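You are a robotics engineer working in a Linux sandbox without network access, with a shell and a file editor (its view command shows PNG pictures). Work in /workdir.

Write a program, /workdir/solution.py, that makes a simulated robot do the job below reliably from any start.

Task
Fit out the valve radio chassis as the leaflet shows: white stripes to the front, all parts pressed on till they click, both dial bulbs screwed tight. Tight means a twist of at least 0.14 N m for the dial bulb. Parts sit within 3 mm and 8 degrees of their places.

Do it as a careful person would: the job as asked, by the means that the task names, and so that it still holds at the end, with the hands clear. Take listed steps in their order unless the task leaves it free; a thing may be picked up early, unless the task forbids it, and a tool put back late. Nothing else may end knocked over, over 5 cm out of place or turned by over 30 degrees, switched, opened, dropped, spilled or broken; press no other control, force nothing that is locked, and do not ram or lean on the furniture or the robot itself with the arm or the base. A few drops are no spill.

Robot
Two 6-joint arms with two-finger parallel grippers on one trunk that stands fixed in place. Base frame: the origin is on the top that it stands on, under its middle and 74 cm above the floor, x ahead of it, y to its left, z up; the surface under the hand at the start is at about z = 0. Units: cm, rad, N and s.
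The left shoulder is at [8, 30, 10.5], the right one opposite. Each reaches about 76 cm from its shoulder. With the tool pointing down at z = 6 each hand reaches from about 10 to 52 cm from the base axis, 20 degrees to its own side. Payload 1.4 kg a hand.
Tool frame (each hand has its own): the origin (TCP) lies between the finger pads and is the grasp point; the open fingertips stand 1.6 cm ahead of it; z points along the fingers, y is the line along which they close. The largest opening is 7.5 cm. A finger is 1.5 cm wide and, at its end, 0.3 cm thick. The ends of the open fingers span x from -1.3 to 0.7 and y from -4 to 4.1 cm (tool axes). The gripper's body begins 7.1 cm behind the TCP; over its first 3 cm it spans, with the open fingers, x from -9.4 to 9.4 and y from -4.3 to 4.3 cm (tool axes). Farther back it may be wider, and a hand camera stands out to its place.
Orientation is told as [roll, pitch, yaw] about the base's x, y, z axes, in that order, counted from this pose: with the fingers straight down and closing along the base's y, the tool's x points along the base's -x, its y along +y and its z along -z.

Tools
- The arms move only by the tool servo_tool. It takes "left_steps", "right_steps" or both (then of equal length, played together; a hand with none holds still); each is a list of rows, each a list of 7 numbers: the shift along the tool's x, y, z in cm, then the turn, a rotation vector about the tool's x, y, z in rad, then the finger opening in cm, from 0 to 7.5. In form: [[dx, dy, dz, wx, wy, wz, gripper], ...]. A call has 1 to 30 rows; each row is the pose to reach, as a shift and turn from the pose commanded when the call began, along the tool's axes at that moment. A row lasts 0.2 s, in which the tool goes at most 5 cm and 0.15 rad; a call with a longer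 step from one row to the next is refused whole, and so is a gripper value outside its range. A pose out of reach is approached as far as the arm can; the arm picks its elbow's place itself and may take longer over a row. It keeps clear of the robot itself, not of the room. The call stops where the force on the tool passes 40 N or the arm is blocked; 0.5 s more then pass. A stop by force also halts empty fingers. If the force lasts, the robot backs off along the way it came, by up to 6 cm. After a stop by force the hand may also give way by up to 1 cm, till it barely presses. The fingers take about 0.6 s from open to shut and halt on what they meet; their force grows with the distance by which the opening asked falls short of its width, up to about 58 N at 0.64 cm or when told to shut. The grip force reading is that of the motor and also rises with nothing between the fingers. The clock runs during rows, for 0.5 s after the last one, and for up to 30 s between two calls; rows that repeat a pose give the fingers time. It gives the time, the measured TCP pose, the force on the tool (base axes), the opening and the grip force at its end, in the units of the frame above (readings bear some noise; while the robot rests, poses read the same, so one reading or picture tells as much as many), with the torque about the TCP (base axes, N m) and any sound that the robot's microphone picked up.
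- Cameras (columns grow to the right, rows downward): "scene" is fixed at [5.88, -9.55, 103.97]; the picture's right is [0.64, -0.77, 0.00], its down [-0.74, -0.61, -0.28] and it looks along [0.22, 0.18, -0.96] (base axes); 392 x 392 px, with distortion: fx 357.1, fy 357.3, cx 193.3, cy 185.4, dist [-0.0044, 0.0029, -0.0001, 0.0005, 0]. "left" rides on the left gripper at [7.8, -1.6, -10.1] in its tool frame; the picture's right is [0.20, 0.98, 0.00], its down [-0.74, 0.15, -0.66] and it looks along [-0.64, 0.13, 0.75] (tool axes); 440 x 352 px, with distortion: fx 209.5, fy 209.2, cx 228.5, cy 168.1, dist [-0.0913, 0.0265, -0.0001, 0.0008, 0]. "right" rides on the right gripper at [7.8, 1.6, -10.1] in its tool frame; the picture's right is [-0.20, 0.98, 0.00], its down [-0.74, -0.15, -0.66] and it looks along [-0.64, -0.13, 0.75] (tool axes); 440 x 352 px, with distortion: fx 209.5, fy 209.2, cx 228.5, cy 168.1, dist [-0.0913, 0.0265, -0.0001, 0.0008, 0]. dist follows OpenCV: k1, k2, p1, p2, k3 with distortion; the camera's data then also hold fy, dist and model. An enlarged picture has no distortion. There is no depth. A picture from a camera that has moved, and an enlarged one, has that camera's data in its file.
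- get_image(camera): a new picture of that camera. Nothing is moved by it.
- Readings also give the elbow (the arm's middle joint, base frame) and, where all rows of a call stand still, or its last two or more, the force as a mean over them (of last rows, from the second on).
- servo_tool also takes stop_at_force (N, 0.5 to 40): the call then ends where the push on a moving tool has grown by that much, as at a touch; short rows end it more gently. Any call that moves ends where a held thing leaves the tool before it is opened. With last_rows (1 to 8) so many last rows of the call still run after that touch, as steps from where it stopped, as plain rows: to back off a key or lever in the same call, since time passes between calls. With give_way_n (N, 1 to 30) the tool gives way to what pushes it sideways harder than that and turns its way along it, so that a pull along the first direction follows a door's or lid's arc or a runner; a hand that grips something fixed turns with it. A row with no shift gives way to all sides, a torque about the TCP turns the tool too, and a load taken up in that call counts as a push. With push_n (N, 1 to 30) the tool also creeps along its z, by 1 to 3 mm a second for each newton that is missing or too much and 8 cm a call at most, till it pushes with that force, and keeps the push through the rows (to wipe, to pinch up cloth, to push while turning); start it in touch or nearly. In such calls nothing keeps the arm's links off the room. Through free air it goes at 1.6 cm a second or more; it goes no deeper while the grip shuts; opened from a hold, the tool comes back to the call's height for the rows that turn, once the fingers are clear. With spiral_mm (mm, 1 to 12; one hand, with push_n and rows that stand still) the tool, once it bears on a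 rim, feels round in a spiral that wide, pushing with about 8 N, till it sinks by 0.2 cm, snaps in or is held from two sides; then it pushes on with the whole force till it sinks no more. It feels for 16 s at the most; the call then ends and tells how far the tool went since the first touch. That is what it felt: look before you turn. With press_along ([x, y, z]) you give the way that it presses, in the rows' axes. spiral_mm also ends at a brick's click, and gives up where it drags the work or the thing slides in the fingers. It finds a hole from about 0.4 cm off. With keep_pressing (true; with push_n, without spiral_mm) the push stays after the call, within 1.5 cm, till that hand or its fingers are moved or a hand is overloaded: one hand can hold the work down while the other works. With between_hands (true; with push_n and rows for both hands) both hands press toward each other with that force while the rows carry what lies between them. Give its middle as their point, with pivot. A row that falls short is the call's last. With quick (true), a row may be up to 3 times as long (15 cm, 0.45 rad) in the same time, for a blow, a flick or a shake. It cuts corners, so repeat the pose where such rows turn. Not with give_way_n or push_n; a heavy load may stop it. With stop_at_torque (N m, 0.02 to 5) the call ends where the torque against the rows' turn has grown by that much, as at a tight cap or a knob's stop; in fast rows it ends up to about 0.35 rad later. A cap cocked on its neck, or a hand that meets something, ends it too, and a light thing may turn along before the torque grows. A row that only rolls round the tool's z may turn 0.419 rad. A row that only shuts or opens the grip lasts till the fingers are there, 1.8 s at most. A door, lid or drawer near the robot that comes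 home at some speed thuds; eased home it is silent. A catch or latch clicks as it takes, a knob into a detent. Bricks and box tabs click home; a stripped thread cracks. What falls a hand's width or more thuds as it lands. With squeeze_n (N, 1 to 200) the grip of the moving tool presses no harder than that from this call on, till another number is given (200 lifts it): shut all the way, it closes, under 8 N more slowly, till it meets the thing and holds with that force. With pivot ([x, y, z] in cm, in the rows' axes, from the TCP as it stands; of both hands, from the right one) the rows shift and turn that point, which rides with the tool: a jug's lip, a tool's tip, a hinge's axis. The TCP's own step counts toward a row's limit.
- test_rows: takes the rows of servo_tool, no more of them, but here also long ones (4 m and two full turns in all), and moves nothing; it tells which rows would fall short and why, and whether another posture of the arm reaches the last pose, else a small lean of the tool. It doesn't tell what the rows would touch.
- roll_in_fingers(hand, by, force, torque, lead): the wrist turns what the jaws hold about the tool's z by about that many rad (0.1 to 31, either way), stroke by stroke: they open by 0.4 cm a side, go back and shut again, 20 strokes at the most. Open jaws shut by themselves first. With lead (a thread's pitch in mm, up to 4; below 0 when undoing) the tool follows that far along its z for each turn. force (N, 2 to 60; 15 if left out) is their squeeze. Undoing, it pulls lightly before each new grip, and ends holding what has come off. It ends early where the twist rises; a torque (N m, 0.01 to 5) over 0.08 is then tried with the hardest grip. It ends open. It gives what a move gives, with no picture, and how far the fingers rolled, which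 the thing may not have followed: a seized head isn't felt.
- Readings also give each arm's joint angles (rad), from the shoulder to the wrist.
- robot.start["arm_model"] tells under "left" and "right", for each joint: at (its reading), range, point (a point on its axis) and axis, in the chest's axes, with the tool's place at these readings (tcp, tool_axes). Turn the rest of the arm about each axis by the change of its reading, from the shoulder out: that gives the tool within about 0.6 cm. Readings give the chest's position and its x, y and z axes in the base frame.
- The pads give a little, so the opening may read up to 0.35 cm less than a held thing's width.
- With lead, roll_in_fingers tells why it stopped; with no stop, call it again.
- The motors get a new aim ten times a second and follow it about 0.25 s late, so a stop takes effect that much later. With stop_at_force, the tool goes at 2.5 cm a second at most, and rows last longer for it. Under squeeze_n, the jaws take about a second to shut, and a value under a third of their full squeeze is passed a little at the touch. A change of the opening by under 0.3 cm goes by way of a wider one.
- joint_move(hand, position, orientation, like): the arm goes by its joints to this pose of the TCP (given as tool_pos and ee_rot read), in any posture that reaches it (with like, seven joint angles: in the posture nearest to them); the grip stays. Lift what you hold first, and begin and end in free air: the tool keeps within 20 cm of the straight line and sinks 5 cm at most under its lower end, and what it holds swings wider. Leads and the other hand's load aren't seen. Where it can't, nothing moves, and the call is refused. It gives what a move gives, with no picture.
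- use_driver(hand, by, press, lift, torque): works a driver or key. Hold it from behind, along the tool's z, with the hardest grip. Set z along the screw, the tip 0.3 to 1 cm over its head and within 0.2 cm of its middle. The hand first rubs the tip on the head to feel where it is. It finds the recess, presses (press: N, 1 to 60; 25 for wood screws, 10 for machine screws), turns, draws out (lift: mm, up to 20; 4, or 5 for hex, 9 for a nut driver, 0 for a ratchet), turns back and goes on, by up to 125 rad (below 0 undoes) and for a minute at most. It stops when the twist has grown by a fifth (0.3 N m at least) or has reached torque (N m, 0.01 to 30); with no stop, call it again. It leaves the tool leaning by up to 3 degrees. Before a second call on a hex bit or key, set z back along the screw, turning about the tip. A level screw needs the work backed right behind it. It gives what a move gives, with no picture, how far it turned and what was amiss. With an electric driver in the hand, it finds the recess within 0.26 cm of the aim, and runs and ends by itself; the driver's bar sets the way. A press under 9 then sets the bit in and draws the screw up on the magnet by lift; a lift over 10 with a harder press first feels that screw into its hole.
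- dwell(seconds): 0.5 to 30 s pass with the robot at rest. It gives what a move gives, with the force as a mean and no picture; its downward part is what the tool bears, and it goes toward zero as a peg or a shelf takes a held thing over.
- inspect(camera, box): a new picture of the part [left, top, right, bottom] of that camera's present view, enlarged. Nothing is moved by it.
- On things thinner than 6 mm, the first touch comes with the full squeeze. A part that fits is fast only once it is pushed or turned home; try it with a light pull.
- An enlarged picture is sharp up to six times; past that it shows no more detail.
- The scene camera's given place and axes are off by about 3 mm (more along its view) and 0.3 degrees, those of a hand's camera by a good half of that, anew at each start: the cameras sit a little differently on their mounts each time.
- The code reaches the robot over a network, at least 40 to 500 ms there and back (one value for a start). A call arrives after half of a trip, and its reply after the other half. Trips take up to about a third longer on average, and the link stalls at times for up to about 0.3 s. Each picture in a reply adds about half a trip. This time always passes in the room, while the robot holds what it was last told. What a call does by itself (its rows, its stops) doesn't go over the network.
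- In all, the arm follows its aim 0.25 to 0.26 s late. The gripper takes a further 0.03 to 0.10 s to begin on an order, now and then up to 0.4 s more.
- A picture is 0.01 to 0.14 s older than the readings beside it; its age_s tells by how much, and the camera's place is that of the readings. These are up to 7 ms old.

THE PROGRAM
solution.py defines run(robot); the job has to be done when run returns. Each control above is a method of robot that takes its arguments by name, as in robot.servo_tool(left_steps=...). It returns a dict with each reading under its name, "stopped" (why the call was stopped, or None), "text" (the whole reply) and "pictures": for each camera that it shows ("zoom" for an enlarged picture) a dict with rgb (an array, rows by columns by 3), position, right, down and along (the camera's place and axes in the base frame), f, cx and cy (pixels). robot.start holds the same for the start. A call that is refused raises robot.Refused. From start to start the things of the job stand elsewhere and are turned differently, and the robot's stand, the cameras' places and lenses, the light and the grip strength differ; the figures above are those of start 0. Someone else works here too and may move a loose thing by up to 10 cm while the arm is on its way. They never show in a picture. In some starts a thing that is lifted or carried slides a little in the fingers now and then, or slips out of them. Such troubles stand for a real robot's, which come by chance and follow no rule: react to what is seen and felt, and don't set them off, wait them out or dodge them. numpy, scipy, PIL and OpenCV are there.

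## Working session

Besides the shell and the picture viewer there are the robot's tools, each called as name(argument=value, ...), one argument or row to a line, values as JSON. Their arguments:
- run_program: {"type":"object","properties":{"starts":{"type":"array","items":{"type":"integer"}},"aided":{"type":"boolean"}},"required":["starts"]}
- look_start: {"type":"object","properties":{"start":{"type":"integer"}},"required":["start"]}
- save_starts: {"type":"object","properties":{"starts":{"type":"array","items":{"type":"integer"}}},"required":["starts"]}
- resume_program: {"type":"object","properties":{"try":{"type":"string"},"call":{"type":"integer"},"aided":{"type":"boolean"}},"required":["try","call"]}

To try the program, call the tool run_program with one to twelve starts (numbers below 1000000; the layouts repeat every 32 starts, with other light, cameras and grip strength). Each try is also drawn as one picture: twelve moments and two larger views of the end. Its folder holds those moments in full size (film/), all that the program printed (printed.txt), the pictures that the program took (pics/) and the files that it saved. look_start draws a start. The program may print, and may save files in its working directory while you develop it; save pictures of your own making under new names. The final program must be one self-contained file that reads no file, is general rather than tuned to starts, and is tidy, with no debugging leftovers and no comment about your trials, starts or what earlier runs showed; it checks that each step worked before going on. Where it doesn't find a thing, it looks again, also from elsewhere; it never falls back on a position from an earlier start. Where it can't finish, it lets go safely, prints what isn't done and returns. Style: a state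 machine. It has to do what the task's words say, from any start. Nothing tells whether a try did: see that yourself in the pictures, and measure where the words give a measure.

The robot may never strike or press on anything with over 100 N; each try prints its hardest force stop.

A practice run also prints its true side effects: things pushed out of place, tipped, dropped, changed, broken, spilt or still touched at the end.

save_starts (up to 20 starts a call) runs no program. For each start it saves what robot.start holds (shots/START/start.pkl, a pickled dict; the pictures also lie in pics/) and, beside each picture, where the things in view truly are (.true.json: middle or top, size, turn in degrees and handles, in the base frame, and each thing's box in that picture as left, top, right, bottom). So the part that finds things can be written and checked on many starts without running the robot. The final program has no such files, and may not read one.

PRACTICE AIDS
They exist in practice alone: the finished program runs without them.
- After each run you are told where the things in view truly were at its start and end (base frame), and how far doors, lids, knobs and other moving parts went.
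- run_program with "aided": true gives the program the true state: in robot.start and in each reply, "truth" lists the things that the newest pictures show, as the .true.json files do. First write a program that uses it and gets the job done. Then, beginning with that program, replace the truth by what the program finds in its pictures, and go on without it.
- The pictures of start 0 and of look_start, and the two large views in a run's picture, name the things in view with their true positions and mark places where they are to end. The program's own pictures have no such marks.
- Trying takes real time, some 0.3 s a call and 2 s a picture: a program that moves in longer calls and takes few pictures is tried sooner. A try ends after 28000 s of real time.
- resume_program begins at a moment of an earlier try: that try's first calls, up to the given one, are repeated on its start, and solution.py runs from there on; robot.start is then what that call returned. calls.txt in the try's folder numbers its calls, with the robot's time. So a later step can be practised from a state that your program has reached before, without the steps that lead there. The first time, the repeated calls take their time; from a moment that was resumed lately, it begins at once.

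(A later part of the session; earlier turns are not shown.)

run_program(
  starts=[22,26,36,66,46,41,42,44,45,47,48,50],
  aided=true,
)

```text
start 22: the program ran to its end; ended at 1927 s after 1369 calls; force stops 0; side effects: none; picture: runs/029_start22/film.png
truly, at the start (base frame, cm): valve radio chassis middle [25.0, 12.0, 4.4], turned -90.0 degrees; red valve middle [23.4, 41.0, 5.8], turned -70.0 degrees; red valve middle [23.4, 34.0, 5.8], turned -115.0 degrees; gold valve middle [29.8, 41.0, 5.8], turned -105.0 degrees; clear glass valve middle [29.8, 34.0, 6.2], turned -60.0 degrees; black valve middle [36.2, 41.0, 6.0], turned -120.0 degrees; green coil middle [57.5, -22.3, 3.1], turned -157.0 degrees; yellow coil middle [43.5, -0.5, 1.5], turned 176.0 degrees; purple coil middle [53.6, -15.7, 3.1], turned 140.0 degrees; screening can middle [42.6, 41.0, 5.6], turned -90.0 degrees; screening can middle [17.0, 41.0, 5.6], turned -90.0 degrees; screening can middle [17.0, 34.0, 5.6], turned -90.0 degrees; blue capacitor middle [40.8, 22.9, 1.5], turned -174.0 degrees; blue capacitor middle [58.1, 40.9, 1.5], turned -27.0 degrees; dial bulb middle [23.0, -10.1, 2.7], turned -89.0 degrees; dial bulb middle [23.1, -17.1, 2.7], turned -89.0 degrees
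truly, at the end (base frame, cm): valve radio chassis middle [25.0, 12.0, 4.4], turned -90.0 degrees; red valve middle [25.4, 20.4, 9.7], turned -91.0 degrees; red valve middle [25.4, 9.2, 9.7], turned -88.0 degrees; gold valve middle [25.3, -2.0, 9.7], turned -91.0 degrees; clear glass valve middle [32.2, 25.5, 10.1], turned -90.0 degrees; black valve middle [32.2, 6.4, 9.9], turned -89.0 degrees; screening can middle [25.4, 26.0, 7.8], turned -105.0 degrees; screening can middle [25.4, 14.8, 7.8], turned -119.0 degrees; screening can middle [25.4, 3.6, 7.8], turned 166.0 degrees; blue capacitor middle [32.2, 13.0, 8.6], turned 154.0 degrees; blue capacitor middle [32.2, 19.2, 8.6], turned 10.0 degrees; dial bulb middle [17.7, 21.6, 6.5], turned -123.0 degrees; dial bulb middle [17.7, 2.4, 6.5], turned -46.0 degrees; brown fluted knob middle [17.7, 16.9, 5.8], turned 119.0 degrees; brown fluted knob middle [17.7, 7.1, 5.8], turned -45.0 degrees; black fluted knob middle [17.7, 12.0, 5.8], turned 115.0 degrees
screw: stopped in row 17 (left hand): the held thing left the tool; the commanded pose is now the measured one
insert: the black knob can't be brought over its place

start 26: the program ran to its end; ended at 2218 s after 1263 calls; force stops 0; side effects: none; picture: runs/029_start26/film.png
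truly, at the start (base frame, cm): valve radio chassis middle [30.0, 32.0, 4.4], turned -90.0 degrees; red valve middle [28.4, 61.0, 5.8], turned -70.0 degrees; red valve middle [28.4, 54.0, 5.8], turned -115.0 degrees; gold valve middle [34.8, 61.0, 5.8], turned -105.0 degrees; clear glass valve middle [34.8, 54.0, 6.2], turned -60.0 degrees; black valve middle [41.2, 61.0, 6.0], turned -120.0 degrees; green coil middle [47.6, 9.9, 3.6], turned -65.0 degrees; yellow coil middle [40.7, 10.3, 3.6], turned 173.0 degrees; purple coil middle [47.1, 24.9, 3.1], turned -58.0 degrees; screening can middle [47.6, 61.0, 5.6], turned -90.0 degrees; screening can middle [22.0, 61.0, 5.6], turned -90.0 degrees; screening can middle [22.0, 54.0, 5.6], turned -90.0 degrees; blue capacitor middle [46.9, 43.9, 1.5], turned -73.0 degrees; blue capacitor middle [8.1, 44.9, 1.5], turned -94.0 degrees; dial bulb middle [28.4, 3.0, 2.7], turned -90.0 degrees; brown fluted knob middle [22.0, 10.0, 3.0], turned -90.0 degrees
truly, at the end (base frame, cm): valve radio chassis middle [30.0, 32.0, 4.4], turned -90.0 degrees; red valve middle [30.4, 40.4, 9.7], turned -88.0 degrees; red valve middle [30.4, 29.2, 9.7], turned -88.0 degrees; gold valve middle [30.4, 18.0, 9.7], turned -89.0 degrees; clear glass valve middle [37.2, 45.5, 10.1], turned -89.0 degrees; black valve middle [37.2, 26.4, 9.9], turned -88.0 degrees; screening can middle [30.4, 46.0, 7.8], turned -107.0 degrees; screening can middle [30.4, 34.8, 7.8], turned -106.0 degrees; screening can middle [30.4, 23.6, 7.8], turned -163.0 degrees; blue capacitor middle [37.2, 33.0, 8.6], turned 19.0 degrees; blue capacitor middle [37.2, 39.2, 8.6], turned 57.0 degrees; dial bulb middle [22.7, 41.6, 6.5], turned -15.0 degrees; dial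 bulb middle [22.7, 22.4, 6.5], turned -59.0 degrees; brown fluted knob middle [22.7, 36.9, 5.8], turned -67.0 degrees; brown fluted knob middle [22.7, 27.1, 5.8], turned 50.0 degrees; black fluted knob middle [22.7, 32.0, 5.8], turned -43.0 degrees
insert: the screening can doesn't go in

start 36: the program ran to its end; ended at 2120 s after 1134 calls; force stops 0; side effects: none; picture: runs/029_start36/film.png
truly, at the start (base frame, cm): valve radio chassis middle [25.0, 7.0, 4.4], turned -90.0 degrees; red valve middle [23.4, 36.0, 5.8], turned -70.0 degrees; red valve middle [23.4, 29.0, 5.8], turned -115.0 degrees; gold valve middle [29.8, 36.0, 5.8], turned -105.0 degrees; clear glass valve middle [29.8, 28.7, 6.2], turned -55.0 degrees; black valve middle [36.2, 36.0, 6.0], turned -120.0 degrees; green coil middle [40.7, 8.1, 3.1], turned -164.0 degrees; yellow coil middle [50.3, -20.0, 3.1], turned -67.0 degrees; purple coil middle [42.9, -2.0, 3.1], turned 20.0 degrees; screening can middle [42.6, 36.0, 5.6], turned -90.0 degrees; screening can middle [17.0, 36.0, 5.6], turned -90.0 degrees; screening can middle [17.0, 29.0, 5.6], turned -90.0 degrees; blue capacitor middle [0.7, 13.4, 1.5], turned 146.0 degrees; blue capacitor middle [51.9, 35.6, 1.5], turned -105.0 degrees; dial bulb middle [23.2, -15.4, 2.7], turned -92.0 degrees; dial bulb middle [22.9, -22.4, 2.7], turned -92.0 degrees
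truly, at the end (base frame, cm): valve radio chassis middle [25.0, 7.0, 4.4], turned -90.0 degrees; red valve middle [25.4, 15.4, 9.7], turned -91.0 degrees; red valve middle [25.4, 4.2, 9.7], turned -88.0 degrees; gold valve middle [25.4, -7.0, 9.7], turned -92.0 degrees; clear glass valve middle [32.2, 20.5, 10.1], turned -91.0 degrees; black valve middle [32.2, 1.4, 9.9], turned -90.0 degrees; screening can middle [25.4, 21.0, 7.8], turned -104.0 degrees; screening can middle [25.4, 9.8, 7.8], turned -121.0 degrees; screening can middle [25.4, -1.4, 7.8], turned 75.0 degrees; blue capacitor middle [0.7, 13.4, 1.5], turned 146.0 degrees; blue capacitor middle [32.2, 14.2, 8.6], turned 132.0 degrees; dial bulb middle [17.7, 16.6, 6.5], turned 44.0 degrees; dial bulb middle [17.7, -2.6, 6.5], turned -29.0 degrees; brown fluted knob middle [17.7, 2.1, 5.8], turned -136.0 degrees; brown fluted knob middle [17.7, 11.9, 5.8], turned -88.0 degrees; black fluted knob middle [17.7, 7.0, 5.8], turned -126.0 degrees
approach: no way to take hold of the capacitor
Not done: the capacitor at (7.2, 1.0) on the chassis.

start 66: the program ran to its end; ended at 1797 s after 1180 calls; force stops 0; side effects: none; picture: runs/029_start66/film.png
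truly, at the start (base frame, cm): valve radio chassis middle [30.0, 42.0, 4.4], turned -90.0 degrees; red valve middle [28.5, 71.5, 5.8], turned -69.0 degrees; red valve middle [28.6, 64.5, 5.8], turned -114.0 degrees; gold valve middle [34.9, 71.6, 5.8], turned -104.0 degrees; clear glass valve middle [35.0, 64.6, 6.2], turned -59.0 degrees; black valve middle [41.3, 71.7, 6.0], turned -119.0 degrees; green coil middle [46.2, 35.5, 3.1], turned 14.0 degrees; yellow coil middle [44.5, 27.1, 3.1], turned -66.0 degrees; purple coil middle [41.2, 20.0, 3.6], turned -80.0 degrees; screening can middle [47.7, 71.8, 5.6], turned -89.0 degrees; screening can middle [22.1, 71.4, 5.6], turned -89.0 degrees; screening can middle [22.2, 64.4, 5.6], turned -89.0 degrees; blue capacitor middle [7.7, 62.6, 1.5], turned -36.0 degrees; blue capacitor middle [46.5, 56.7, 1.5], turned 100.0 degrees; dial bulb middle [28.4, 20.0, 2.7], turned -90.0 degrees; dial bulb middle [28.4, 13.0, 2.7], turned -90.0 degrees
truly, at the end (base frame, cm): valve radio chassis middle [30.0, 42.0, 4.4], turned -90.0 degrees; red valve middle [30.4, 50.4, 9.7], turned -89.0 degrees; red valve middle [30.4, 39.2, 9.7], turned -88.0 degrees; gold valve middle [30.4, 28.0, 9.7], turned -88.0 degrees; clear glass valve middle [37.2, 55.5, 10.1], turned -89.0 degrees; black valve middle [37.2, 36.4, 9.9], turned -89.0 degrees; screening can middle [30.4, 56.0, 7.8], turned -98.0 degrees; screening can middle [30.4, 44.8, 7.8], turned 164.0 degrees; screening can middle [30.4, 33.6, 7.8], turned 165.0 degrees; blue capacitor middle [37.2, 49.2, 8.6], turned 46.0 degrees; blue capacitor middle [37.2, 43.0, 8.6], turned 108.0 degrees; dial bulb middle [22.7, 51.6, 6.5], turned -19.0 degrees; dial bulb middle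 [22.7, 32.4, 6.5], turned -15.0 degrees; brown fluted knob middle [22.7, 46.9, 5.8], turned 114.0 degrees; brown fluted knob middle [22.7, 37.1, 5.8], turned 21.0 degrees; black fluted knob middle [22.7, 42.0, 5.8], turned -117.0 degrees

start 46: the program ran to its end; ended at 2232 s after 1461 calls; force stops 3, the hardest at 40 N; side effects: none; picture: runs/029_start46/film.png
truly, at the start (base frame, cm): valve radio chassis middle [27.2, 41.7, 4.4], turned -90.0 degrees; red valve middle [25.0, 71.7, 5.8], turned -74.0 degrees; red valve middle [24.5, 64.7, 5.8], turned -119.0 degrees; gold valve middle [31.4, 71.3, 5.8], turned -109.0 degrees; clear glass valve middle [30.9, 64.3, 6.2], turned -64.0 degrees; black valve middle [37.8, 70.9, 6.0], turned -124.0 degrees; green coil middle [45.6, 34.4, 3.1], turned 168.0 degrees; yellow coil middle [52.5, 6.2, 3.1], turned 80.0 degrees; purple coil middle [59.1, 13.5, 3.1], turned 161.0 degrees; screening can middle [44.2, 70.5, 5.6], turned -94.0 degrees; screening can middle [18.6, 72.1, 5.6], turned -94.0 degrees; screening can middle [18.2, 65.1, 5.6], turned -94.0 degrees; blue capacitor middle [8.2, 48.3, 1.5], turned 30.0 degrees; blue capacitor middle [56.9, 69.6, 1.5], turned 46.0 degrees; dial bulb middle [28.4, 20.0, 2.7], turned -90.0 degrees; dial bulb middle [28.4, 13.0, 2.7], turned -90.0 degrees
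truly, at the end (base frame, cm): valve radio chassis middle [27.2, 41.7, 4.4], turned -90.0 degrees; red valve middle [27.5, 50.1, 9.7], turned -90.0 degrees; red valve middle [27.6, 38.9, 9.7], turned -89.0 degrees; gold valve middle [27.6, 27.7, 9.7], turned -88.0 degrees; clear glass valve middle [34.3, 55.2, 10.1], turned -89.0 degrees; black valve middle [34.3, 36.1, 9.9], turned -89.0 degrees; yellow coil middle [51.3, 3.3, 1.6], turned -51.0 degrees; screening can middle [44.2, 70.5, 5.6], turned -94.0 degrees; screening can middle [27.6, 55.7, 7.8], turned -105.0 degrees; screening can middle [27.6, 33.3, 7.8], turned 165.0 degrees; blue capacitor middle [34.4, 42.7, 8.6], turned 56.0 degrees; blue capacitor middle [56.9, 69.6, 1.5], turned 46.0 degrees; dial bulb middle [19.9, 51.3, 6.5], turned -1.0 degrees; dial bulb middle [19.9, 32.1, 6.5], turned 2.0 degrees; brown fluted knob middle [19.9, 46.6, 5.8], turned -146.0 degrees; brown fluted knob middle [19.9, 36.8, 5.8], turned -68.0 degrees
approach: no way to take hold of the capacitor
approach: no way to take hold of the capacitor
approach: no way to take hold of the capacitor
approach: no way to take hold of the capacitor
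approach: no way to take hold of the capacitor
grip: the hand met something on its way down
recover: stopped in row 12 (left hand): the force on the tool passed its limit at 40 N (the readings are from after the stop); the commanded pose is now the measured one
grip: stopped in row 1 (left hand): the force on the tool passed its limit at 40 N (the readings are from after the stop); the commanded pose is now the measured one
recover: stopped in row 1 (left hand): the force on the tool passed its limit at 40 N (the readings are from after the stop); the commanded pose is now the measured one
insert: the yellow coil can't be brought over its place
insert: the yellow coil can't be brought over its place
grip: the hand met something on its way down
Not done: the capacitor at (7.2, 7.2) on the chassis.
Not done: the yellow coil at (0.4, 2.8) on the chassis.
Not done: the screening can at (0.4, 2.8) on the chassis.

start 41: the program ran to its end; ended at 1768 s after 1234 calls; force stops 0; side effects: none; picture: runs/029_start41/film.png
truly, at the start (base frame, cm): valve radio chassis middle [30.0, 12.0, 4.4], turned -90.0 degrees; red valve middle [25.0, 42.0, 5.8], turned -70.0 degrees; red valve middle [24.9, 35.0, 5.8], turned -115.0 degrees; gold valve middle [31.4, 41.9, 5.8], turned -105.0 degrees; clear glass valve middle [31.3, 34.9, 6.2], turned -60.0 degrees; black valve middle [37.8, 41.9, 6.0], turned -120.0 degrees; green coil middle [48.7, 9.8, 3.1], turned -148.0 degrees; yellow coil middle [48.4, -1.1, 3.1], turned -173.0 degrees; purple coil middle [59.7, -15.3, 3.1], turned -86.0 degrees; screening can middle [44.2, 41.9, 5.6], turned -90.0 degrees; screening can middle [18.6, 42.0, 5.6], turned -90.0 degrees; screening can middle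 [18.5, 35.0, 5.6], turned -90.0 degrees; blue capacitor middle [5.1, 14.9, 1.5], turned 112.0 degrees; blue capacitor middle [48.0, 20.1, 1.5], turned 120.0 degrees; dial bulb middle [28.4, -10.0, 2.7], turned -90.0 degrees; dial bulb middle [28.4, -17.0, 2.7], turned -90.0 degrees
truly, at the end (base frame, cm): valve radio chassis middle [30.0, 12.0, 4.4], turned -90.0 degrees; red valve middle [30.4, 20.4, 9.7], turned -89.0 degrees; red valve middle [30.4, 9.2, 9.7], turned -91.0 degrees; gold valve middle [30.4, -2.0, 9.7], turned -91.0 degrees; clear glass valve middle [37.3, 25.5, 10.1], turned -90.0 degrees; black valve middle [37.2, 6.4, 9.9], turned -89.0 degrees; screening can middle [30.4, 26.0, 7.8], turned -106.0 degrees; screening can middle [30.4, 14.8, 7.8], turned -119.0 degrees; screening can middle [30.4, 3.6, 7.8], turned -61.0 degrees; blue capacitor middle [37.2, 19.2, 8.6], turned -11.0 degrees; blue capacitor middle [37.2, 13.0, 8.6], turned -173.0 degrees; dial bulb middle [22.7, 21.6, 6.5], turned -150.0 degrees; dial bulb middle [22.7, 2.4, 6.5], turned -46.0 degrees; brown fluted knob middle [22.7, 7.1, 5.8], turned 160.0 degrees; brown fluted knob middle [22.7, 16.9, 5.8], turned -121.0 degrees; black fluted knob middle [22.7, 12.0, 5.8], turned 44.0 degrees

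start 42: the program ran to its end; ended at 1696 s after 1133 calls; force stops 0; side effects: none; picture: runs/029_start42/film.png
truly, at the start (base frame, cm): valve radio chassis middle [30.9, 32.4, 4.4], turned -92.0 degrees; red valve middle [28.6, 61.4, 5.8], turned -69.0 degrees; red valve middle [28.8, 54.4, 5.8], turned -114.0 degrees; gold valve middle [35.0, 61.5, 5.8], turned -104.0 degrees; clear glass valve middle [35.2, 54.5, 6.2], turned -59.0 degrees; black valve middle [41.4, 61.7, 6.0], turned -119.0 degrees; green coil middle [58.7, 5.7, 3.1], turned -54.0 degrees; yellow coil middle [47.7, 33.5, 3.1], turned 83.0 degrees; purple coil middle [13.0, 14.1, 3.1], turned -136.0 degrees; screening can middle [47.8, 61.8, 5.6], turned -89.0 degrees; screening can middle [22.2, 61.2, 5.6], turned -89.0 degrees; screening can middle [22.4, 54.3, 5.6], turned -89.0 degrees; blue capacitor middle [9.9, 50.2, 1.5], turned 66.0 degrees; blue capacitor middle [47.8, 45.0, 1.5], turned -160.0 degrees; dial bulb middle [28.4, 3.0, 2.7], turned -90.0 degrees; brown fluted knob middle [22.7, 6.2, 3.0], turned 26.0 degrees
truly, at the end (base frame, cm): valve radio chassis middle [30.9, 32.4, 4.4], turned -92.0 degrees; red valve middle [31.6, 40.8, 9.7], turned -93.0 degrees; red valve middle [31.2, 29.6, 9.7], turned -91.0 degrees; gold valve middle [30.6, 18.4, 9.8], turned -92.0 degrees; clear glass valve middle [38.6, 45.6, 10.1], turned -91.0 degrees; black valve middle [37.8, 26.5, 9.9], turned -91.0 degrees; screening can middle [31.9, 46.4, 7.8], turned -110.0 degrees; screening can middle [31.4, 35.2, 7.8], turned -108.0 degrees; screening can middle [30.9, 24.0, 7.8], turned -93.0 degrees; blue capacitor middle [38.4, 39.3, 8.6], turned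 42.0 degrees; blue capacitor middle [38.1, 33.1, 8.6], turned 16.0 degrees; dial bulb middle [24.0, 42.3, 6.5], turned -18.0 degrees; brown fluted knob middle [23.8, 37.6, 5.8], turned 51.0 degrees; brown fluted knob middle [23.4, 27.8, 5.8], turned 17.0 degrees; black fluted knob middle [23.6, 32.7, 5.8], turned 174.0 degrees; fuse plug middle [24.2, 46.7, 6.2], turned 88.0 degrees
screw: stopped in row 15 (left hand): the held thing left the tool; the commanded pose is now the measured one
screw: stopped in row 18 (left hand): the held thing left the tool; the commanded pose is now the measured one

start 44: the program ran to its end; ended at 2364 s after 1264 calls; force stops 0; side effects: none; picture: runs/029_start44/film.png
truly, at the start (base frame, cm): valve radio chassis middle [30.0, 17.0, 4.4], turned -90.0 degrees; red valve middle [28.4, 46.0, 5.8], turned -70.0 degrees; red valve middle [28.4, 39.0, 5.8], turned -115.0 degrees; gold valve middle [34.8, 46.0, 5.8], turned -105.0 degrees; clear glass valve middle [34.8, 39.0, 6.2], turned -60.0 degrees; black valve middle [41.2, 46.0, 6.0], turned -120.0 degrees; green coil middle [57.7, -11.1, 3.1], turned 41.0 degrees; yellow coil middle [44.4, 20.4, 3.1], turned -101.0 degrees; purple coil middle [48.8, 12.4, 3.1], turned 104.0 degrees; screening can middle [47.6, 46.0, 5.6], turned -90.0 degrees; screening can middle [21.2, 46.4, 5.6], turned -11.0 degrees; screening can middle [22.0, 39.0, 5.6], turned -90.0 degrees; blue capacitor middle [43.9, 33.1, 1.9], turned 44.0 degrees; blue capacitor middle [47.1, 26.3, 1.5], turned 99.0 degrees; dial bulb middle [28.4, -5.0, 2.7], turned -90.0 degrees; dial bulb middle [28.4, -12.0, 2.7], turned -90.0 degrees
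truly, at the end (base frame, cm): valve radio chassis middle [30.0, 17.0, 4.4], turned -90.0 degrees; red valve middle [30.4, 25.4, 9.7], turned -89.0 degrees; red valve middle [30.4, 14.2, 9.8], turned -89.0 degrees; gold valve middle [30.4, 3.0, 9.7], turned -91.0 degrees; clear glass valve middle [37.3, 30.5, 10.1], turned -90.0 degrees; black valve middle [37.2, 11.4, 9.9], turned -90.0 degrees; screening can middle [30.4, 31.0, 7.8], turned -103.0 degrees; screening can middle [30.4, 19.8, 7.8], turned -57.0 degrees; screening can middle [30.4, 8.6, 7.8], turned -78.0 degrees; blue capacitor middle [37.2, 24.2, 8.6], turned 79.0 degrees; blue capacitor middle [37.2, 18.0, 8.6], turned 140.0 degrees; dial bulb middle [22.7, 26.6, 6.5], turned -172.0 degrees; dial bulb middle [22.7, 7.4, 6.5], turned -165.0 degrees; brown fluted knob middle [22.7, 12.1, 5.8], turned 167.0 degrees; brown fluted knob middle [22.7, 21.9, 5.8], turned 13.0 degrees; black fluted knob middle [22.7, 17.0, 5.8], turned 52.0 degrees
screw: stopped in row 21 (right hand): the held thing left the tool; the commanded pose is now the measured one
screw: stopped in row 10 (right hand): the held thing left the tool; the commanded pose is now the measured one
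insert: the brown knob doesn't go in
press: stopped in row 9 (right hand): the arm was blocked; the commanded pose is now the measured one

start 45: the program ran to its end; ended at 2011 s after 1178 calls; force stops 0; side effects: none; picture: runs/029_start45/film.png
truly, at the start (base frame, cm): valve radio chassis middle [30.2, 12.0, 4.4], turned -91.0 degrees; red valve middle [29.4, 41.4, 5.8], turned -73.0 degrees; red valve middle [29.1, 34.4, 5.8], turned -118.0 degrees; gold valve middle [35.8, 41.1, 5.8], turned -108.0 degrees; clear glass valve middle [35.4, 34.1, 6.2], turned -63.0 degrees; black valve middle [42.2, 40.8, 6.0], turned -123.0 degrees; green coil middle [46.5, -2.6, 3.1], turned -61.0 degrees; yellow coil middle [47.4, 5.4, 3.1], turned -75.0 degrees; purple coil middle [65.5, -15.9, 3.1], turned -154.0 degrees; screening can middle [48.6, 40.5, 5.6], turned -93.0 degrees; screening can middle [22.7, 34.7, 5.6], turned -93.0 degrees; blue capacitor middle [8.2, 13.6, 1.5], turned 112.0 degrees; blue capacitor middle [48.6, 15.5, 1.5], turned -96.0 degrees; dial bulb middle [28.4, -10.0, 2.7], turned -90.0 degrees; dial bulb middle [28.4, -17.0, 2.7], turned -90.0 degrees; brown fluted knob middle [21.7, -8.7, 3.0], turned 72.0 degrees
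truly, at the end (base frame, cm): valve radio chassis middle [30.2, 12.0, 4.4], turned -91.0 degrees; red valve middle [30.7, 20.3, 9.7], turned -91.0 degrees; red valve middle [30.5, 9.2, 9.7], turned -91.0 degrees; gold valve middle [30.3, -2.1, 9.7], turned -90.0 degrees; clear glass valve middle [37.6, 25.3, 10.1], turned -91.0 degrees; black valve middle [37.3, 6.2, 9.9], turned -90.0 degrees; screening can middle [30.8, 26.0, 7.8], turned -108.0 degrees; screening can middle [30.6, 14.8, 7.8], turned -135.0 degrees; screening can middle [30.4, 3.6, 7.8], turned -124.0 degrees; blue capacitor middle [37.5, 19.0, 8.6], turned 176.0 degrees; blue capacitor middle [37.4, 12.8, 8.6], turned 145.0 degrees; dial bulb middle [23.0, 21.7, 6.5], turned 51.0 degrees; dial bulb middle [22.7, 2.5, 6.5], turned -60.0 degrees; brown fluted knob middle [23.0, 17.0, 5.8], turned 158.0 degrees; brown fluted knob middle [22.8, 7.2, 5.8], turned 29.0 degrees; black fluted knob middle [22.9, 12.1, 5.8], turned 95.0 degrees
grip: the purple coil doesn't come up

start 47: the program ran to its end; ended at 2446 s after 1672 calls; force stops 0; side effects: none; picture: runs/029_start47/film.png
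truly, at the start (base frame, cm): valve radio chassis middle [23.3, 17.4, 4.4], turned -89.0 degrees; red valve middle [23.4, 46.0, 5.8], turned -70.0 degrees; red valve middle [23.4, 39.0, 5.8], turned -115.0 degrees; gold valve middle [29.8, 46.0, 5.8], turned -105.0 degrees; clear glass valve middle [29.8, 39.0, 6.2], turned -60.0 degrees; black valve middle [36.2, 46.0, 6.0], turned -120.0 degrees; green coil middle [4.6, -7.7, 3.1], turned -126.0 degrees; yellow coil middle [38.5, 3.0, 3.1], turned 120.0 degrees; purple coil middle [41.3, 17.3, 3.1], turned -138.0 degrees; screening can middle [42.6, 46.0, 5.6], turned -90.0 degrees; screening can middle [17.0, 46.0, 5.6], turned -90.0 degrees; screening can middle [17.0, 39.0, 5.6], turned -90.0 degrees; blue capacitor middle [5.9, 48.4, 1.5], turned -94.0 degrees; blue capacitor middle [41.9, 27.9, 1.5], turned 124.0 degrees; dial bulb middle [23.4, -5.0, 2.7], turned -90.0 degrees; dial bulb middle [23.4, -12.0, 2.7], turned -90.0 degrees
truly, at the end (base frame, cm): valve radio chassis middle [23.3, 17.4, 4.4], turned -89.0 degrees; red valve middle [23.6, 25.8, 9.8], turned -89.0 degrees; red valve middle [23.8, 14.6, 9.7], turned -88.0 degrees; gold valve middle [23.9, 3.4, 9.7], turned -90.0 degrees; clear glass valve middle [30.4, 31.0, 10.1], turned -89.0 degrees; black valve middle [30.6, 11.9, 9.9], turned -88.0 degrees; purple coil middle [41.3, 17.3, 3.1], turned -138.0 degrees; screening can middle [42.6, 46.0, 5.6], turned -90.0 degrees; screening can middle [23.5, 31.4, 7.8], turned 119.0 degrees; screening can middle [23.7, 20.2, 7.8], turned -119.0 degrees; blue capacitor middle [30.4, 24.7, 8.7], turned -99.0 degrees; blue capacitor middle [30.5, 18.5, 8.6], turned 14.0 degrees; dial bulb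 middle [15.9, 26.9, 6.5], turned -87.0 degrees; dial bulb middle [16.2, 7.7, 6.5], turned -144.0 degrees; brown fluted knob middle [16.0, 22.2, 5.8], turned 33.0 degrees; brown fluted knob middle [16.1, 12.4, 5.8], turned -79.0 degrees
Not done: the purple coil at (0.4, -8.4) on the chassis.
Not done: the screening can at (0.4, -8.4) on the chassis.

start 48: the program ran to its end; ended at 1709 s after 1176 calls; force stops 0; side effects: none; picture: runs/029_start48/film.png
truly, at the start (base frame, cm): valve radio chassis middle [25.4, 12.4, 4.4], turned -92.0 degrees; red valve middle [28.4, 41.0, 5.8], turned -70.0 degrees; red valve middle [28.4, 34.0, 5.8], turned -115.0 degrees; gold valve middle [34.8, 41.0, 5.8], turned -105.0 degrees; clear glass valve middle [34.8, 34.0, 6.2], turned -60.0 degrees; black valve middle [41.2, 41.0, 6.0], turned -120.0 degrees; green coil middle [46.2, -0.5, 3.1], turned 42.0 degrees; yellow coil middle [13.2, -13.2, 3.1], turned 116.0 degrees; purple coil middle [48.5, 13.9, 3.1], turned -77.0 degrees; screening can middle [47.6, 41.0, 5.6], turned -90.0 degrees; screening can middle [22.0, 41.0, 5.6], turned -90.0 degrees; screening can middle [22.0, 34.0, 5.6], turned -90.0 degrees; blue capacitor middle [46.6, 25.3, 1.5], turned 91.0 degrees; blue capacitor middle [59.4, 39.3, 1.5], turned 65.0 degrees; dial bulb middle [29.2, -9.8, 2.7], turned -91.0 degrees; dial bulb middle [29.1, -16.8, 2.7], turned -91.0 degrees
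truly, at the end (base frame, cm): valve radio chassis middle [25.4, 12.4, 4.4], turned -92.0 degrees; red valve middle [26.1, 20.7, 9.7], turned -94.0 degrees; red valve middle [25.7, 9.6, 9.7], turned -91.0 degrees; gold valve middle [25.2, -1.6, 9.7], turned -92.0 degrees; clear glass valve middle [33.2, 25.6, 10.2], turned -93.0 degrees; black valve middle [32.4, 6.5, 9.9], turned -93.0 degrees; screening can middle [26.4, 26.3, 7.8], turned -104.0 degrees; screening can middle [25.9, 15.1, 7.8], turned -138.0 degrees; screening can middle [25.5, 3.9, 7.8], turned 177.0 degrees; blue capacitor middle [32.6, 13.1, 8.6], turned -5.0 degrees; blue capacitor middle [32.9, 19.3, 8.6], turned -179.0 degrees; dial bulb middle [18.5, 22.2, 6.5], turned 73.0 degrees; dial bulb middle [17.7, 3.1, 6.5], turned -46.0 degrees; brown fluted knob middle [18.3, 17.5, 5.8], turned -122.0 degrees; brown fluted knob middle [17.9, 7.7, 5.8], turned 138.0 degrees; black fluted knob middle [18.1, 12.6, 5.8], turned 114.0 degrees

start 50: the program ran to its end; ended at 2048 s after 1392 calls; force stops 0; side effects: none; picture: runs/029_start50/film.png
truly, at the start (base frame, cm): valve radio chassis middle [24.2, 36.5, 4.4], turned -91.0 degrees; red valve middle [23.4, 66.0, 5.8], turned -70.0 degrees; red valve middle [23.4, 59.0, 5.8], turned -115.0 degrees; gold valve middle [29.8, 66.0, 5.8], turned -105.0 degrees; clear glass valve middle [29.8, 59.0, 6.2], turned -60.0 degrees; black valve middle [36.2, 66.0, 6.0], turned -120.0 degrees; green coil middle [44.6, 33.7, 3.1], turned -48.0 degrees; yellow coil middle [52.9, 6.6, 3.1], turned -69.0 degrees; purple coil middle [41.4, 26.7, 3.1], turned 9.0 degrees; screening can middle [42.6, 66.0, 5.6], turned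 -90.0 degrees; screening can middle [17.0, 66.0, 5.6], turned -90.0 degrees; screening can middle [17.0, 59.0, 5.6], turned -90.0 degrees; blue capacitor middle [7.4, 58.1, 1.5], turned -1.0 degrees; blue capacitor middle [41.7, 45.0, 1.5], turned 138.0 degrees; dial bulb middle [24.0, 14.6, 2.7], turned -92.0 degrees; dial bulb middle [23.7, 7.6, 2.7], turned -92.0 degrees
truly, at the end (base frame, cm): valve radio chassis middle [24.2, 36.5, 4.4], turned -91.0 degrees; red valve middle [24.8, 44.9, 9.7], turned -90.0 degrees; red valve middle [24.5, 33.7, 9.7], turned -90.0 degrees; gold valve middle [24.3, 22.5, 9.7], turned -91.0 degrees; clear glass valve middle [31.7, 49.8, 10.1], turned -91.0 degrees; black valve middle [31.2, 30.7, 9.9], turned -90.0 degrees; screening can middle [24.9, 50.5, 7.8], turned -120.0 degrees; screening can middle [24.6, 39.3, 7.8], turned -106.0 degrees; screening can middle [24.4, 28.1, 7.8], turned -93.0 degrees; blue capacitor middle [31.5, 43.5, 8.6], turned 44.0 degrees; blue capacitor middle [31.4, 37.3, 8.6], turned 123.0 degrees; dial bulb middle [17.1, 46.2, 6.5], turned 17.0 degrees; dial bulb middle [16.7, 27.1, 6.5], turned -32.0 degrees; brown fluted knob middle [17.0, 41.5, 5.8], turned 44.0 degrees; brown fluted knob middle [16.8, 31.8, 5.8], turned -149.0 degrees; black fluted knob middle [16.9, 36.6, 5.8], turned 23.0 degrees
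Not done: the orange block at (-7.3, 14.0) on the chassis.
```

```bash
cd /workdir && python exp/sum.py 029
```

```text
22: t1922 cpu134 done 20/20 54~ 40 42 48 53 48 36 38 46 40 50 45 42
    ok  dial bulb @118 207s: iagn~ w{stopped in row 17 left hand: held }R w
    ok  black knob @624 278s: iagn~~{ cant be brought over its place}Rn~pX ia? i?a? ia? ia? ia? iagd iagnCCp
    ok  orange block @908 88s: iagd iagnp
    ok  cream block @1004 87s: iagd iagnp
    ok  capacitor @1098 98s: iagd iagnp
    ok  capacitor @1205 85s: iagd iagnp
    ok  yellow coil @1352 102s: iagd iagnp
26: t2214 cpu134 done 20/20 64~ 59~ 43 48 53 52 54 71~ 69 60 65 78 58 47
    ok  orange block @795 108s: iagd iagnp
    ok  cream block @912 100s: iagd iagnp
    ok  capacitor @1021 114s: iagd iagn~p
    ok  capacitor @1144 175s: iagd iagd iagnp
    ok  yellow coil @1388 91s: iS iagnp
    ok  screening can @1708 151s: iagn~~~{ doesnt go in}Rnp
36: t2114 cpu221 done 19/19 89~ 72~ 50 49 48 63 58 69 62~ 52 72 74 66 81~ 68 65
    ok  orange block @818 113s: iagd iagnp
    ok  cream block @941 112s: iagd iagnp
    ok  capacitor @1061 217s: iaa!!!a!!!a!a!a!a!a!a!a!a!a!a!a!a!a!a!a!a!a!a!a!{no way to take hold of }R iagd iagnp
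41: t1764 cpu126 done 20/20 66~ 48~ 42 48 34 52 47 43 44 52 46 42 42 50~ 41 41
    ok  orange block @640 136s: iagd iagnd iagnp
    ok  cream block @783 105s: iagd iagnp
    ok  capacitor @896 93s: iagd iagnp
    ok  capacitor @998 180s: ia!gd iagd iaagd iagnp
42: t1691 cpu99 done 20/20 34 34 41 40 44 56 56 40 40 42 53 50 45 45
    ok  dial bulb @135 203s: iagn~ w{stopped in row 15 left hand: held }R w
    ok  dial bulb @362 178s: iagn~ w{stopped in row 18 left hand: held }R w
    ok  orange block @690 100s: iagd iagnp
    ok  cream block @798 108s: iagd ia? iagnp
    ok  capacitor @915 85s: iagd iagnp
    ok  capacitor @1008 86s: iagd iagnp
44: t2359 cpu118 done 20/20 87~ 60 49 66 59 55 57 66 58 64 60 59 53
    ok  dial bulb @415 243s: iagn~ w{stopped in row 21 right hand: held}R w{stopped in row 10 right hand: held}R w
    ok  brown knob @696 177s: ia? iS iagn~~~{ doesnt go in}Rnp
    ok  orange block @1007 118s: iagd iagnp
    ok  cream block @1134 131s: iagd iagnp
    ok  capacitor @1274 120s: iagd iagnp{stopped in row 9 right hand: arm w}R
    ok  capacitor @1403 123s: iagd iagnp
    ok  green coil @1679 128s: iagd iagnp
45: t2006 cpu116 done 20/20 77~ 60~ 51 51 44 59 51 57~ 56 57 59 60 52 61~ 47
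    ok  orange block @735 145s: ia? iS iagnd iagnp
    ok  cream block @887 106s: iagd iagnp
    ok  capacitor @1002 109s: iagd iagnp
    ok  capacitor @1120 118s: iagd iagnp
    ok  purple coil @1248 108s: ia? iag{ doesnt come up}R iagnp
46: t2227 cpu183 done 17/19 71~ 45~ 43 40 40 59 43 61 50 52 52 60 47 46
    ok  orange block @694 82s: iagd iagnp
    ok  cream block @783 248s: iagd iagd ia? ia? iagd ia? iagnd iagnp
    ok  capacitor @1038 87s: iagd iagnp
    BAD capacitor @1132 203s: ia{no way to take hold of }R ia{no way to take hold of }R ia{no way to take hold of }R ia{no way to take hold of }R ia{no way to take hold of }R iSM S
    BAD yellow coil @1402 354s: iag{hand met something on its way down}R{stopped in row 12 left hand: force}R ia? iag{stopped in row 1 left hand: force }R{stopped in row 1 left hand: force }R ia? iS ia? iS iS iagn{ cant be brought over its place}Rn{ cant be brought over its place}Rd iag{hand
47: t2443 cpu212 done 18/19 52~ 54~ 38 32 39 54 41 46 44 48 45 43
    ok  orange block @864 211s: iagd iagnd iag!nd iagnp
    ok  cream block @1084 190s: iS iagd iagn~p
    ok  capacitor @1280 87s: iagd iagnp
    ok  capacitor @1374 173s: ia!g!d iagd iagn~d iagnp
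    BAD purple coil @1554 314s: iSM SM SM S
    ok  green coil @1929 107s: ia!agd iagnp
    ok  screening can @2194 86s: ia? iS iagnp
48: t1704 cpu113 done 20/20 62~ 53~ 42 42 38 51 48 50 43 44 42 46 47 42 47 41
    ok  orange block @727 93s: iagd iagnp
    ok  cream block @828 86s: iagd iagnp
    ok  capacitor @920 86s: iagd iagnp
    ok  capacitor @1014 105s: iagd iagnp
50: t2045 cpu142 done 19/20 66~ 46~ 38 36 33 47 44 46 44 54 42 42 48 47 53 50 39
    BAD orange block @820 389s: iagd iSM SM SM SM
    ok  cream block @1209 93s: iagd iagnp
    ok  capacitor @1310 89s: iagd iagnp
66: t1794 cpu116 done 20/20 74~ 49~ 39 44 54 46 44 51 59 54 53 55 65~ 47 49
    ok  brown knob @565 83s: ia? iS ia? iagnp
    ok  orange block @704 88s: iagd iagnp
    ok  cream block @800 94s: ia!!!gd iagnp
    ok  capacitor @901 98s: iagd iagnp
    ok  screening can @1422 120s: iagnpX iagnp
```

```bash
cd /workdir && grep -n "found\|missing" runs/029_start47/out.txt | head -40 | cut -c1-170; ./lg 029 47 1550 1640 'stops so far|learn|twist|sight_chassis|chassis not|sight_load' | head -50; sed -n 100,300p src/f_bench.py
```

```text
33:    found leaflet [48.64 25.07 -0.  ] [1.64 0.  ]
34:    found leaflet [ 51.21 -45.35   0.  ] [6.76 0.01]
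35:    found board [30.01 -9.13  0.  ] [-0.02  0.01]
36:    found rack [29.97 42.05 -0.  ] [0.67 0.01]
37:    found tray [ 23.44 -26.13  -0.  ] [-0.25  0.  ]
38:    found speaker basket [ 39.43 -25.67   0.  ] [3.05 0.  ]
39:    found brown knob [ 19.27 -10.89   2.01] [0.34 0.08]
40:    found red valve [23.28 38.4   1.99] [-0.05  0.08]
41:    found red valve [23.22 45.5   1.98] [2.27 0.16]
42:    found capacitor [39.49 25.97  1.46] [-149.12   90.62]
43:    found black valve [36.04 45.47  1.95] [-3.02  0.33]
44:    found screening can [42.42 45.5   2.  ] [2.1  0.05]
45:    found screening can [16.76 45.43  2.02] [0.49 0.13]
46:    found brown knob [17.8  -4.58  2.  ] [-1.02  0.05]
47:    found screening can [16.84 38.34  2.04] [-0.48  0.29]
48:    found gold valve [29.69 45.44  1.98] [-1.06  0.21]
49:    found dial bulb [23.26 -5.49  2.  ] [-0.08  0.01]
50:    found dial bulb [ 23.63 -12.47   2.01] [0.18 0.02]
51:    found black knob [30.13 -7.76  2.  ] [0.35 0.03]
52:    found clear valve [29.67 38.44  1.99] [-2.68  0.2 ]
53:    found green coil [ 4.54 -8.24  1.51] [-1.8   0.12]
54:    found purple coil [41.21 16.71  1.49] [1.03 0.06]
55:    found orange block [56.36 -9.79  0.87] [-122.11   90.08]
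56:    found capacitor [ 8.55 46.74  1.55] [-6.2  90.29]
64:    missing []
605:    missing []
919:    missing ['purple coil']
936:    missing ['purple coil']
955:    missing ['purple coil']
974:    missing []
1252:    missing []
CHECK t1554 c1038 v126
INSPECT t1554 c1038 v126 purple coil
 best 0.46 n248 s1.5 view 128
 best 0.46 n250 s0.5 view 128
 best 0.10 n282 s0.4 view 128
 best 0.08 n258 s0.3 view 128
 best 0.45 n273 s1.5 view 130
 best 0.48 n275 s0.5 view 130
 best 0.08 n279 s0.6 view 130
 best 0.06 n283 s0.3 view 130
SEARCH t1563 c1046 v130
 missing ['purple coil']
    guesses = [pose(rot_z(yaw), place) for place in places for yaw in (-0.15, -0.05, 0.05, 0.15)]
    fit = search_shape(CHASSIS, guesses, view, spread((9, 9, 0.3), (0.01, 0.01, 0.2)), np.clip(5 * scale, 15, 35), level=DECK, tries=6)
    fit.T = pose(rot_z(np.arctan2(fit.T[1, 0], fit.T[0, 0])), fit.T[:3, 3] * (1, 1, 0))
    return fit


def seek_furniture(kind, views, bench):
    """Where a piece of furniture stands: first by its colours, then by its edges."""
    T, rng, blockers = bench.chassis @ kind.usual, np.random.default_rng(0), bench.solids()
    seen = [view.spot_matches(kind.shape.spots, T[None], blockers)[1].sum() for view in views]
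    views = [views[k] for k in np.argsort(seen)[::-1][:8]]
    spots = kind.shape.spots
    swapped = np.c_[spots[:, :6], spots[0, 6:] + MAT - spots[:, 6:]]
    for size in (4.0, 3.0, 2.0, 1.0, 0.5):
        steps = np.vstack([np.zeros(3), size * rng.normal(size=(250, 3))])
        poses = T @ pose(rot_z(0.02 * steps[:, 2]), steps * (1, 1, 0))
        matches, weights = np.concatenate([view.spot_matches(spots, poses, Solids()) for view in views], -1)
        matches -= np.hstack([view.spot_matches(swapped, poses)[0] for view in views])
        T = poses[np.argmax((matches * weights).sum(1) / (weights.sum(1) + 10))]
    return fit_shape(kind.shape, T, views, spread((0.7, 0.7, 0.01), (0.001, 0.001, 0.02)), (8, 5, 3, 2), blockers, count=200).T


def white_balance(views, bench):
    """The gains at which one camera shows the mat in its usual colour."""
    cells, blockers = bench.cells(2), bench.solids()
    cells = cells[bench.level(cells) == 0] * (1, 1, 0)
    colours = np.vstack([sample(view.rgb, view.project(cells)[0][None])[0][view.shows(cells, 4, blockers)] for view in views])
    ratios = colours / (colours.mean(1, keepdims=True) + 1) - np.array(MAT) / np.mean(MAT)
    colours = colours[np.abs(ratios).max(1) < 0.1]
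    return (MAT / np.median(colours, 0)).astype(np.float32) if len(colours) > 30 else np.ones(3, np.float32)


def hunches(kind, view, bench, blockers, rests):
    """Poses at which a picture has the colours of such a part: for each of a few places, the likeliest ways to lie."""
    pixels = 2.0 * np.argwhere(view.paint(kind.colour)[::2, ::2] > 0.45)[:, ::-1]
    poses, ways = [np.zeros((0, 4, 4))], [np.zeros(0)]
    for way, (level, upright) in enumerate(rests if len(pixels) else []):
        rest = kind.rests(upright)
        height = level + apply(rest[0], kind.middle)[2]
        points = np.unique(np.rint(view.on_level(pixels, height) / 0.5), axis=0) * 0.5 * (1, 1, 0) + height * EZ
        points = points[bench.within(points)]
        points = points[(bench.level(points, 0.5) == min(level, DECK)) | (bench.level(points, -0.5) == min(level, DECK))]
        points = points[::len(points) // 1500 + 1]
        points = points[view.shows(points, 4, blockers)]
        points = points[::len(points) * len(rest) // 5000 + 1] * (1, 1, 0) + level * EZ
        poses.append(shifted(rest, points[:, None]).reshape(-1, 4, 4))
        ways.append(np.tile(100 * way + np.arange(len(rest)) // 4, len(points)))
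    poses, ways, chosen = np.concatenate(poses), np.concatenate(ways), []
    if len(poses):
        scores = colour_share(kind, poses, [view])
        centres = apply(poses, kind.middle)[:, 0]
        for _ in range(KIT.count(kind) + 2):
            near = np.flatnonzero((np.linalg.norm(centres - centres[np.argmax(scores)], axis=1) < 3.0) & (scores > 0.2))
            order = near[np.argsort(-scores[near])]
            chosen += list(poses[order[np.sort(np.unique(ways[order], return_index=True)[1])[:6]]])
            scores[near] = 0
    return chosen


def colour_share(kind, poses, views, blockers=None):
    """For each pose: how far the pictures have the part's colours there, and others round about."""
    total, seen = 0.0, 1.0
    size = np.hypot(kind.radius, max(kind.middle[2], kind.top - kind.middle[2])) + 0.5
    for view in views:
        matches, weights = view.spot_matches(kind.shape.spots, poses, blockers)
        centres, depth = view.project(apply(poses, kind.middle)[:, 0])
        ring = centres[:, None] + (size * view.focal[0] / np.maximum(depth, 1))[:, None, None] * circle(12)[:, :2]
        halo = sample(view.paint(kind.colour), ring).mean(1, keepdims=True)
        total, seen = total + ((matches - 0.7 * halo) * weights).sum(1), seen + weights.sum(1)
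    return total / seen


def resting(T, shift, tilt=0.02):
    """The covariance of a part that rests on something, known to so many centimetres."""
    turn = 0.3 * shift if abs(T[2, 2]) < 0.9 else 0.6 * shift
    return spread((shift, shift, 0.1 + 3 * tilt), (tilt, tilt, turn))


def appraise(kind, fit, view, blockers, least=0.0):
    """Makes a fit's score count the part's colours too; tells what share of it is in sight."""
    matches, weights = view.spot_matches(kind.shape.spots, fit.T[None], blockers)
    facing = view.facing(kind.shape.spots, fit.T[None])
    fit.score *= np.clip(1.3 * (matches * weights).sum() / (weights.sum() + 0.3), least, 1.0)
    return weights.sum() / (facing[facing > 0.2].sum() + 1e-6)


def confirm(kind, T, views, blockers):
    """Fits a part to the pictures that show it best, and scores how far they bear it out."""
    middle = apply(T, kind.middle)
    views = [view for view in views if view.shows(middle[None], 12, blockers)[0]]
    views = sorted(views, key=lambda view: np.linalg.norm(view.camera[:3, 3] - middle) ** 2 / (view.camera[2, 3] - middle[2]))
    steps, weights, scores = [np.zeros(6)], [0.3], [1e-3]
    for view in views[:3]:
        fit = fit_shape(kind.shape, T, [view], resting(T, 0.5, 0.02 if T[2, 2] > 0.9 else 0.06), (5, 3, 2), blockers, count=150)
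        weights.append(appraise(kind, fit, view, blockers) ** 2)
        steps.append(difference(fit.T, T))
        scores.append(fit.score)
        if sum(weights) > 1.4 and max(scores) < 0.05:
            break
    return Fit(nudged(T, np.average(steps, 0, np.multiply(weights, np.square(scores)))), score=np.average(scores, 0, weights))


def candidates(kind, views, bench, anywhere):
    """Fits of a kind of part to the pictures, where such parts are usually laid out or anywhere."""
    blockers, (plank, places, rests) = bench.solids(), USUAL[kind]
    if anywhere:
        levels = (0.0, BOARD_TOP, DECK, SOCKET_TOP) if kind in bench.dropped else (0.0, BOARD_TOP)
        stands = kind.stands or (kind in BLOCKS and kind in bench.dropped)
        rests = [(level, upright) for level in levels for upright in (True, False)[not stands or level == SOCKET_TOP:]]
        rests += [(TRANSFORMER_TOP, False)] * (kind in BLOCKS)
    guesses = [thing.T @ pose(p=(x, y, BOARD_TOP)) for thing in bench.furniture if thing.kind is plank for x, y in places]
    guesses = np.array(guesses + [T for view in views for T in hunches(kind, view, bench, blockers, rests)]).reshape(-1, 4, 4)
    if not len(guesses):
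        return []
    shares, middles = colour_share(kind, guesses, views, blockers), apply(guesses, kind.middle)[:, 0]
    shares[:len(places)] += 0.1 if rests else 1.0
    shares[~bench.free_for(kind, guesses)] = -1
    found, wanted = [], bench.missing(kind)
    while shares.max() > 0.05 and len(found) < wanted + 4 and sum(fit.score > 0.3 for fit in found) < wanted:
        near = np.flatnonzero(np.linalg.norm(middles - middles[np.argmax(shares)], axis=1) < 3.0)
        tried = []
        for T in guesses[near[np.argsort(-shares[near])]]:
            if len(tried) < 4 and all(abs(T[2, 3] - U[2, 3]) > 0.3 or T[:3, 2] @ U[:3, 2] < 0.8 for U in tried):
                tried.append(T)
        found.append(max((confirm(kind, T, views, blockers) for T in tried), key=lambda fit: fit.score))
        found[-1].score += 0 if rests else 0.15
        shares[near] = -1
    return found


def seek_parts(views, bench, anywhere=False):
    """Adds to the bench the missing parts that the pictures show: first the plain cases, then those that are left."""
    for least in (0.33, 0.2) if anywhere else (0.33, 0.14):
        found = [(kind, fit) for kind in filter(bench.missing, KINDS) for fit in candidates(kind, views, bench, anywhere)]
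        for kind, fit in sorted(found, key=lambda pair: -pair[1].score):
            if fit.score > least and bench.missing(kind) and bench.free_for(kind, fit.T[None])[0]:
                bench.parts.append(Thing(kind, fit.T))


def levelled(kind, T):
    """The same pose of a lying part, turned about its axis as its symmetry allows till its x points down."""
    if T[2, 2] > 0.8:
        return T
    turn = np.arctan2(-T[2, 1], -T[2, 0])
    return T @ pose(rot_z(np.pi * np.rint(turn / np.pi) if kind.turns == 2 else turn))


def locate(part, view, bench, doubt):
    """Finds a part in a close picture: as it is thought to rest or, failing that, in any other way about there."""
    kind, T, blockers, room = part.kind, part.T, bench.solids(part), Room(bench.bulk(part))
    reach = min(1.6 * view.focal[0] / np.linalg.norm(part.middle() - view.camera[:3, 3]), 90)

    def best(groups, tilt):
        fits = [search_shape(kind.shape, group, view, doubt + resting(group[0], 0.8, tilt), reach, blockers, count=300) for group in groups]
        for fit in fits:
            appraise(kind, fit, view, blockers, 0.7 * (fit.score > 0.43 and (part.handled or kind not in LOOKALIKES)))
            if fit.T[2, 2] < 0.8 and room.clearance(np.r_[apply(fit.T, kind.top / 2 * EZ), kind.lying[2, 3]]) < -0.45:
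                fit.score *= 0.6
        return max(fits, key=Fit.merit)

    turned = shifted(np.roll(TURNS, 6, 0) @ shifted(T, -part.middle()), part.middle())
    same = [[T]] if part.upright() else np.split(turned, 2)
    fit = best(same, 0.02)
    if fit.score < 0.3:
        balls = moved_balls(T, kind.balls)
        ground = max(bench.level(part.middle()[None])[0], (balls[:, 2] - balls[:, 3]).min())
        stances = (False, True)[:1 + (kind in bench.dropped)] if kind in BLOCKS else (not part.upright(),)
        ways = [kind.rests(upright) for upright in stances]
        others = [group for way in ways for group in np.array_split(way, max(len(way) // 12, 1))]
        other = best(same + [shifted(group, part.middle() * (1, 1, 0) + ground * EZ) for group in others], 0.2)
        fit = other if other.merit() > 1.2 * fit.merit() else fit
    return fit


def pins_side(T, view, blockers):
    """Where a picture shows a block's pins: 1 if where they are thought to be, -1 if at its other end, 0 if it doesn't tell."""
    if abs(unit(view.camera[:3, 3] - T[:3, 3]) @ T[:3, 2]) > 0.85:
        return 0
    here, there = (fit_shape(BLOCK_PINS, U, [view], spread(0.07, 0.02), (5, 3, 2), blockers, count=100).score for U in (T, T @ BLOCK_FLIP))
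    return int(here > max(2 * there, 0.12)) - int(there > max(2 * here, 0.25))


def stripe_turn(part, view, blockers):
    """By how much the stripe of a standing part is turned from where it is thought to be; None if it doesn't show."""
    turns = np.arange(120) * np.pi / 60
    poses, spots = part.T @ pose(rot_z(turns)), part.kind.stripe
    points = apply(poses, spots[:, :3])
    seen = view.shows(points.reshape(-1, 3), 4, blockers).reshape(len(turns), -1) & (view.facing(spots, poses) > 0.2)
    white = (sample(view.rgb, view.project(points)[0]) * view.gain).min(-1)
    steps = white - np.maximum(np.roll(white, 7, 0), np.roll(white, -7, 0))
    votes = np.where(seen.sum(1) >= 2, np.where(seen, steps, np.inf).min(1), 0)
    votes = sum(np.roll(votes, k) for k in (-1, 0, 1)) / 3
    return turns[np.argmax(votes)] if votes.max() > 30 else None
```

```bash
cd /workdir && cat exp/show.py | head -30; python exp/show.py 029_start47 127 128 129 130
```

```text
"""show.py RUN n n n ... : views with their fits"""
import sys; sys.path.insert(0,'/workdir')
import dev; from dev import *
dev.load_src('c_models'); K={k.name:k.shape for k in dev.KIT+dev.FURNITURE}; K['chassis']=dev.CHASSIS
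run='/workdir/runs/'+sys.argv[1]
raw='raw' in sys.argv; want=[int(a) for a in sys.argv[2:] if a.isdigit()]; ims={}
for d in stream(run):
    if d.get('n') in want and 'png' in d:
        v=toview(d); im=overlay(v,[] if raw else [(K[k],T) for k,T in d['fits']],1.25 if len(want)>4 else 1.5,count=400)
        cv2.putText(im,'%d %s %s'%(d['n'],d['name'],d['side']),(4,14),0,.5,(0,255,255),1); ims[d['n']]=im
ims=[ims[n] for n in want if n in ims]; h,w=ims[0].shape[:2]; ims=[cv2.resize(i,(w,h)) for i in ims]; c=3 if len(ims)>4 else 2
while len(ims)%c: ims.append(ims[0]*0)
cv2.imwrite('/workdir/tmp/s.png',np.vstack([np.hstack(ims[i:i+c]) for i in range(0,len(ims),c)]))
```

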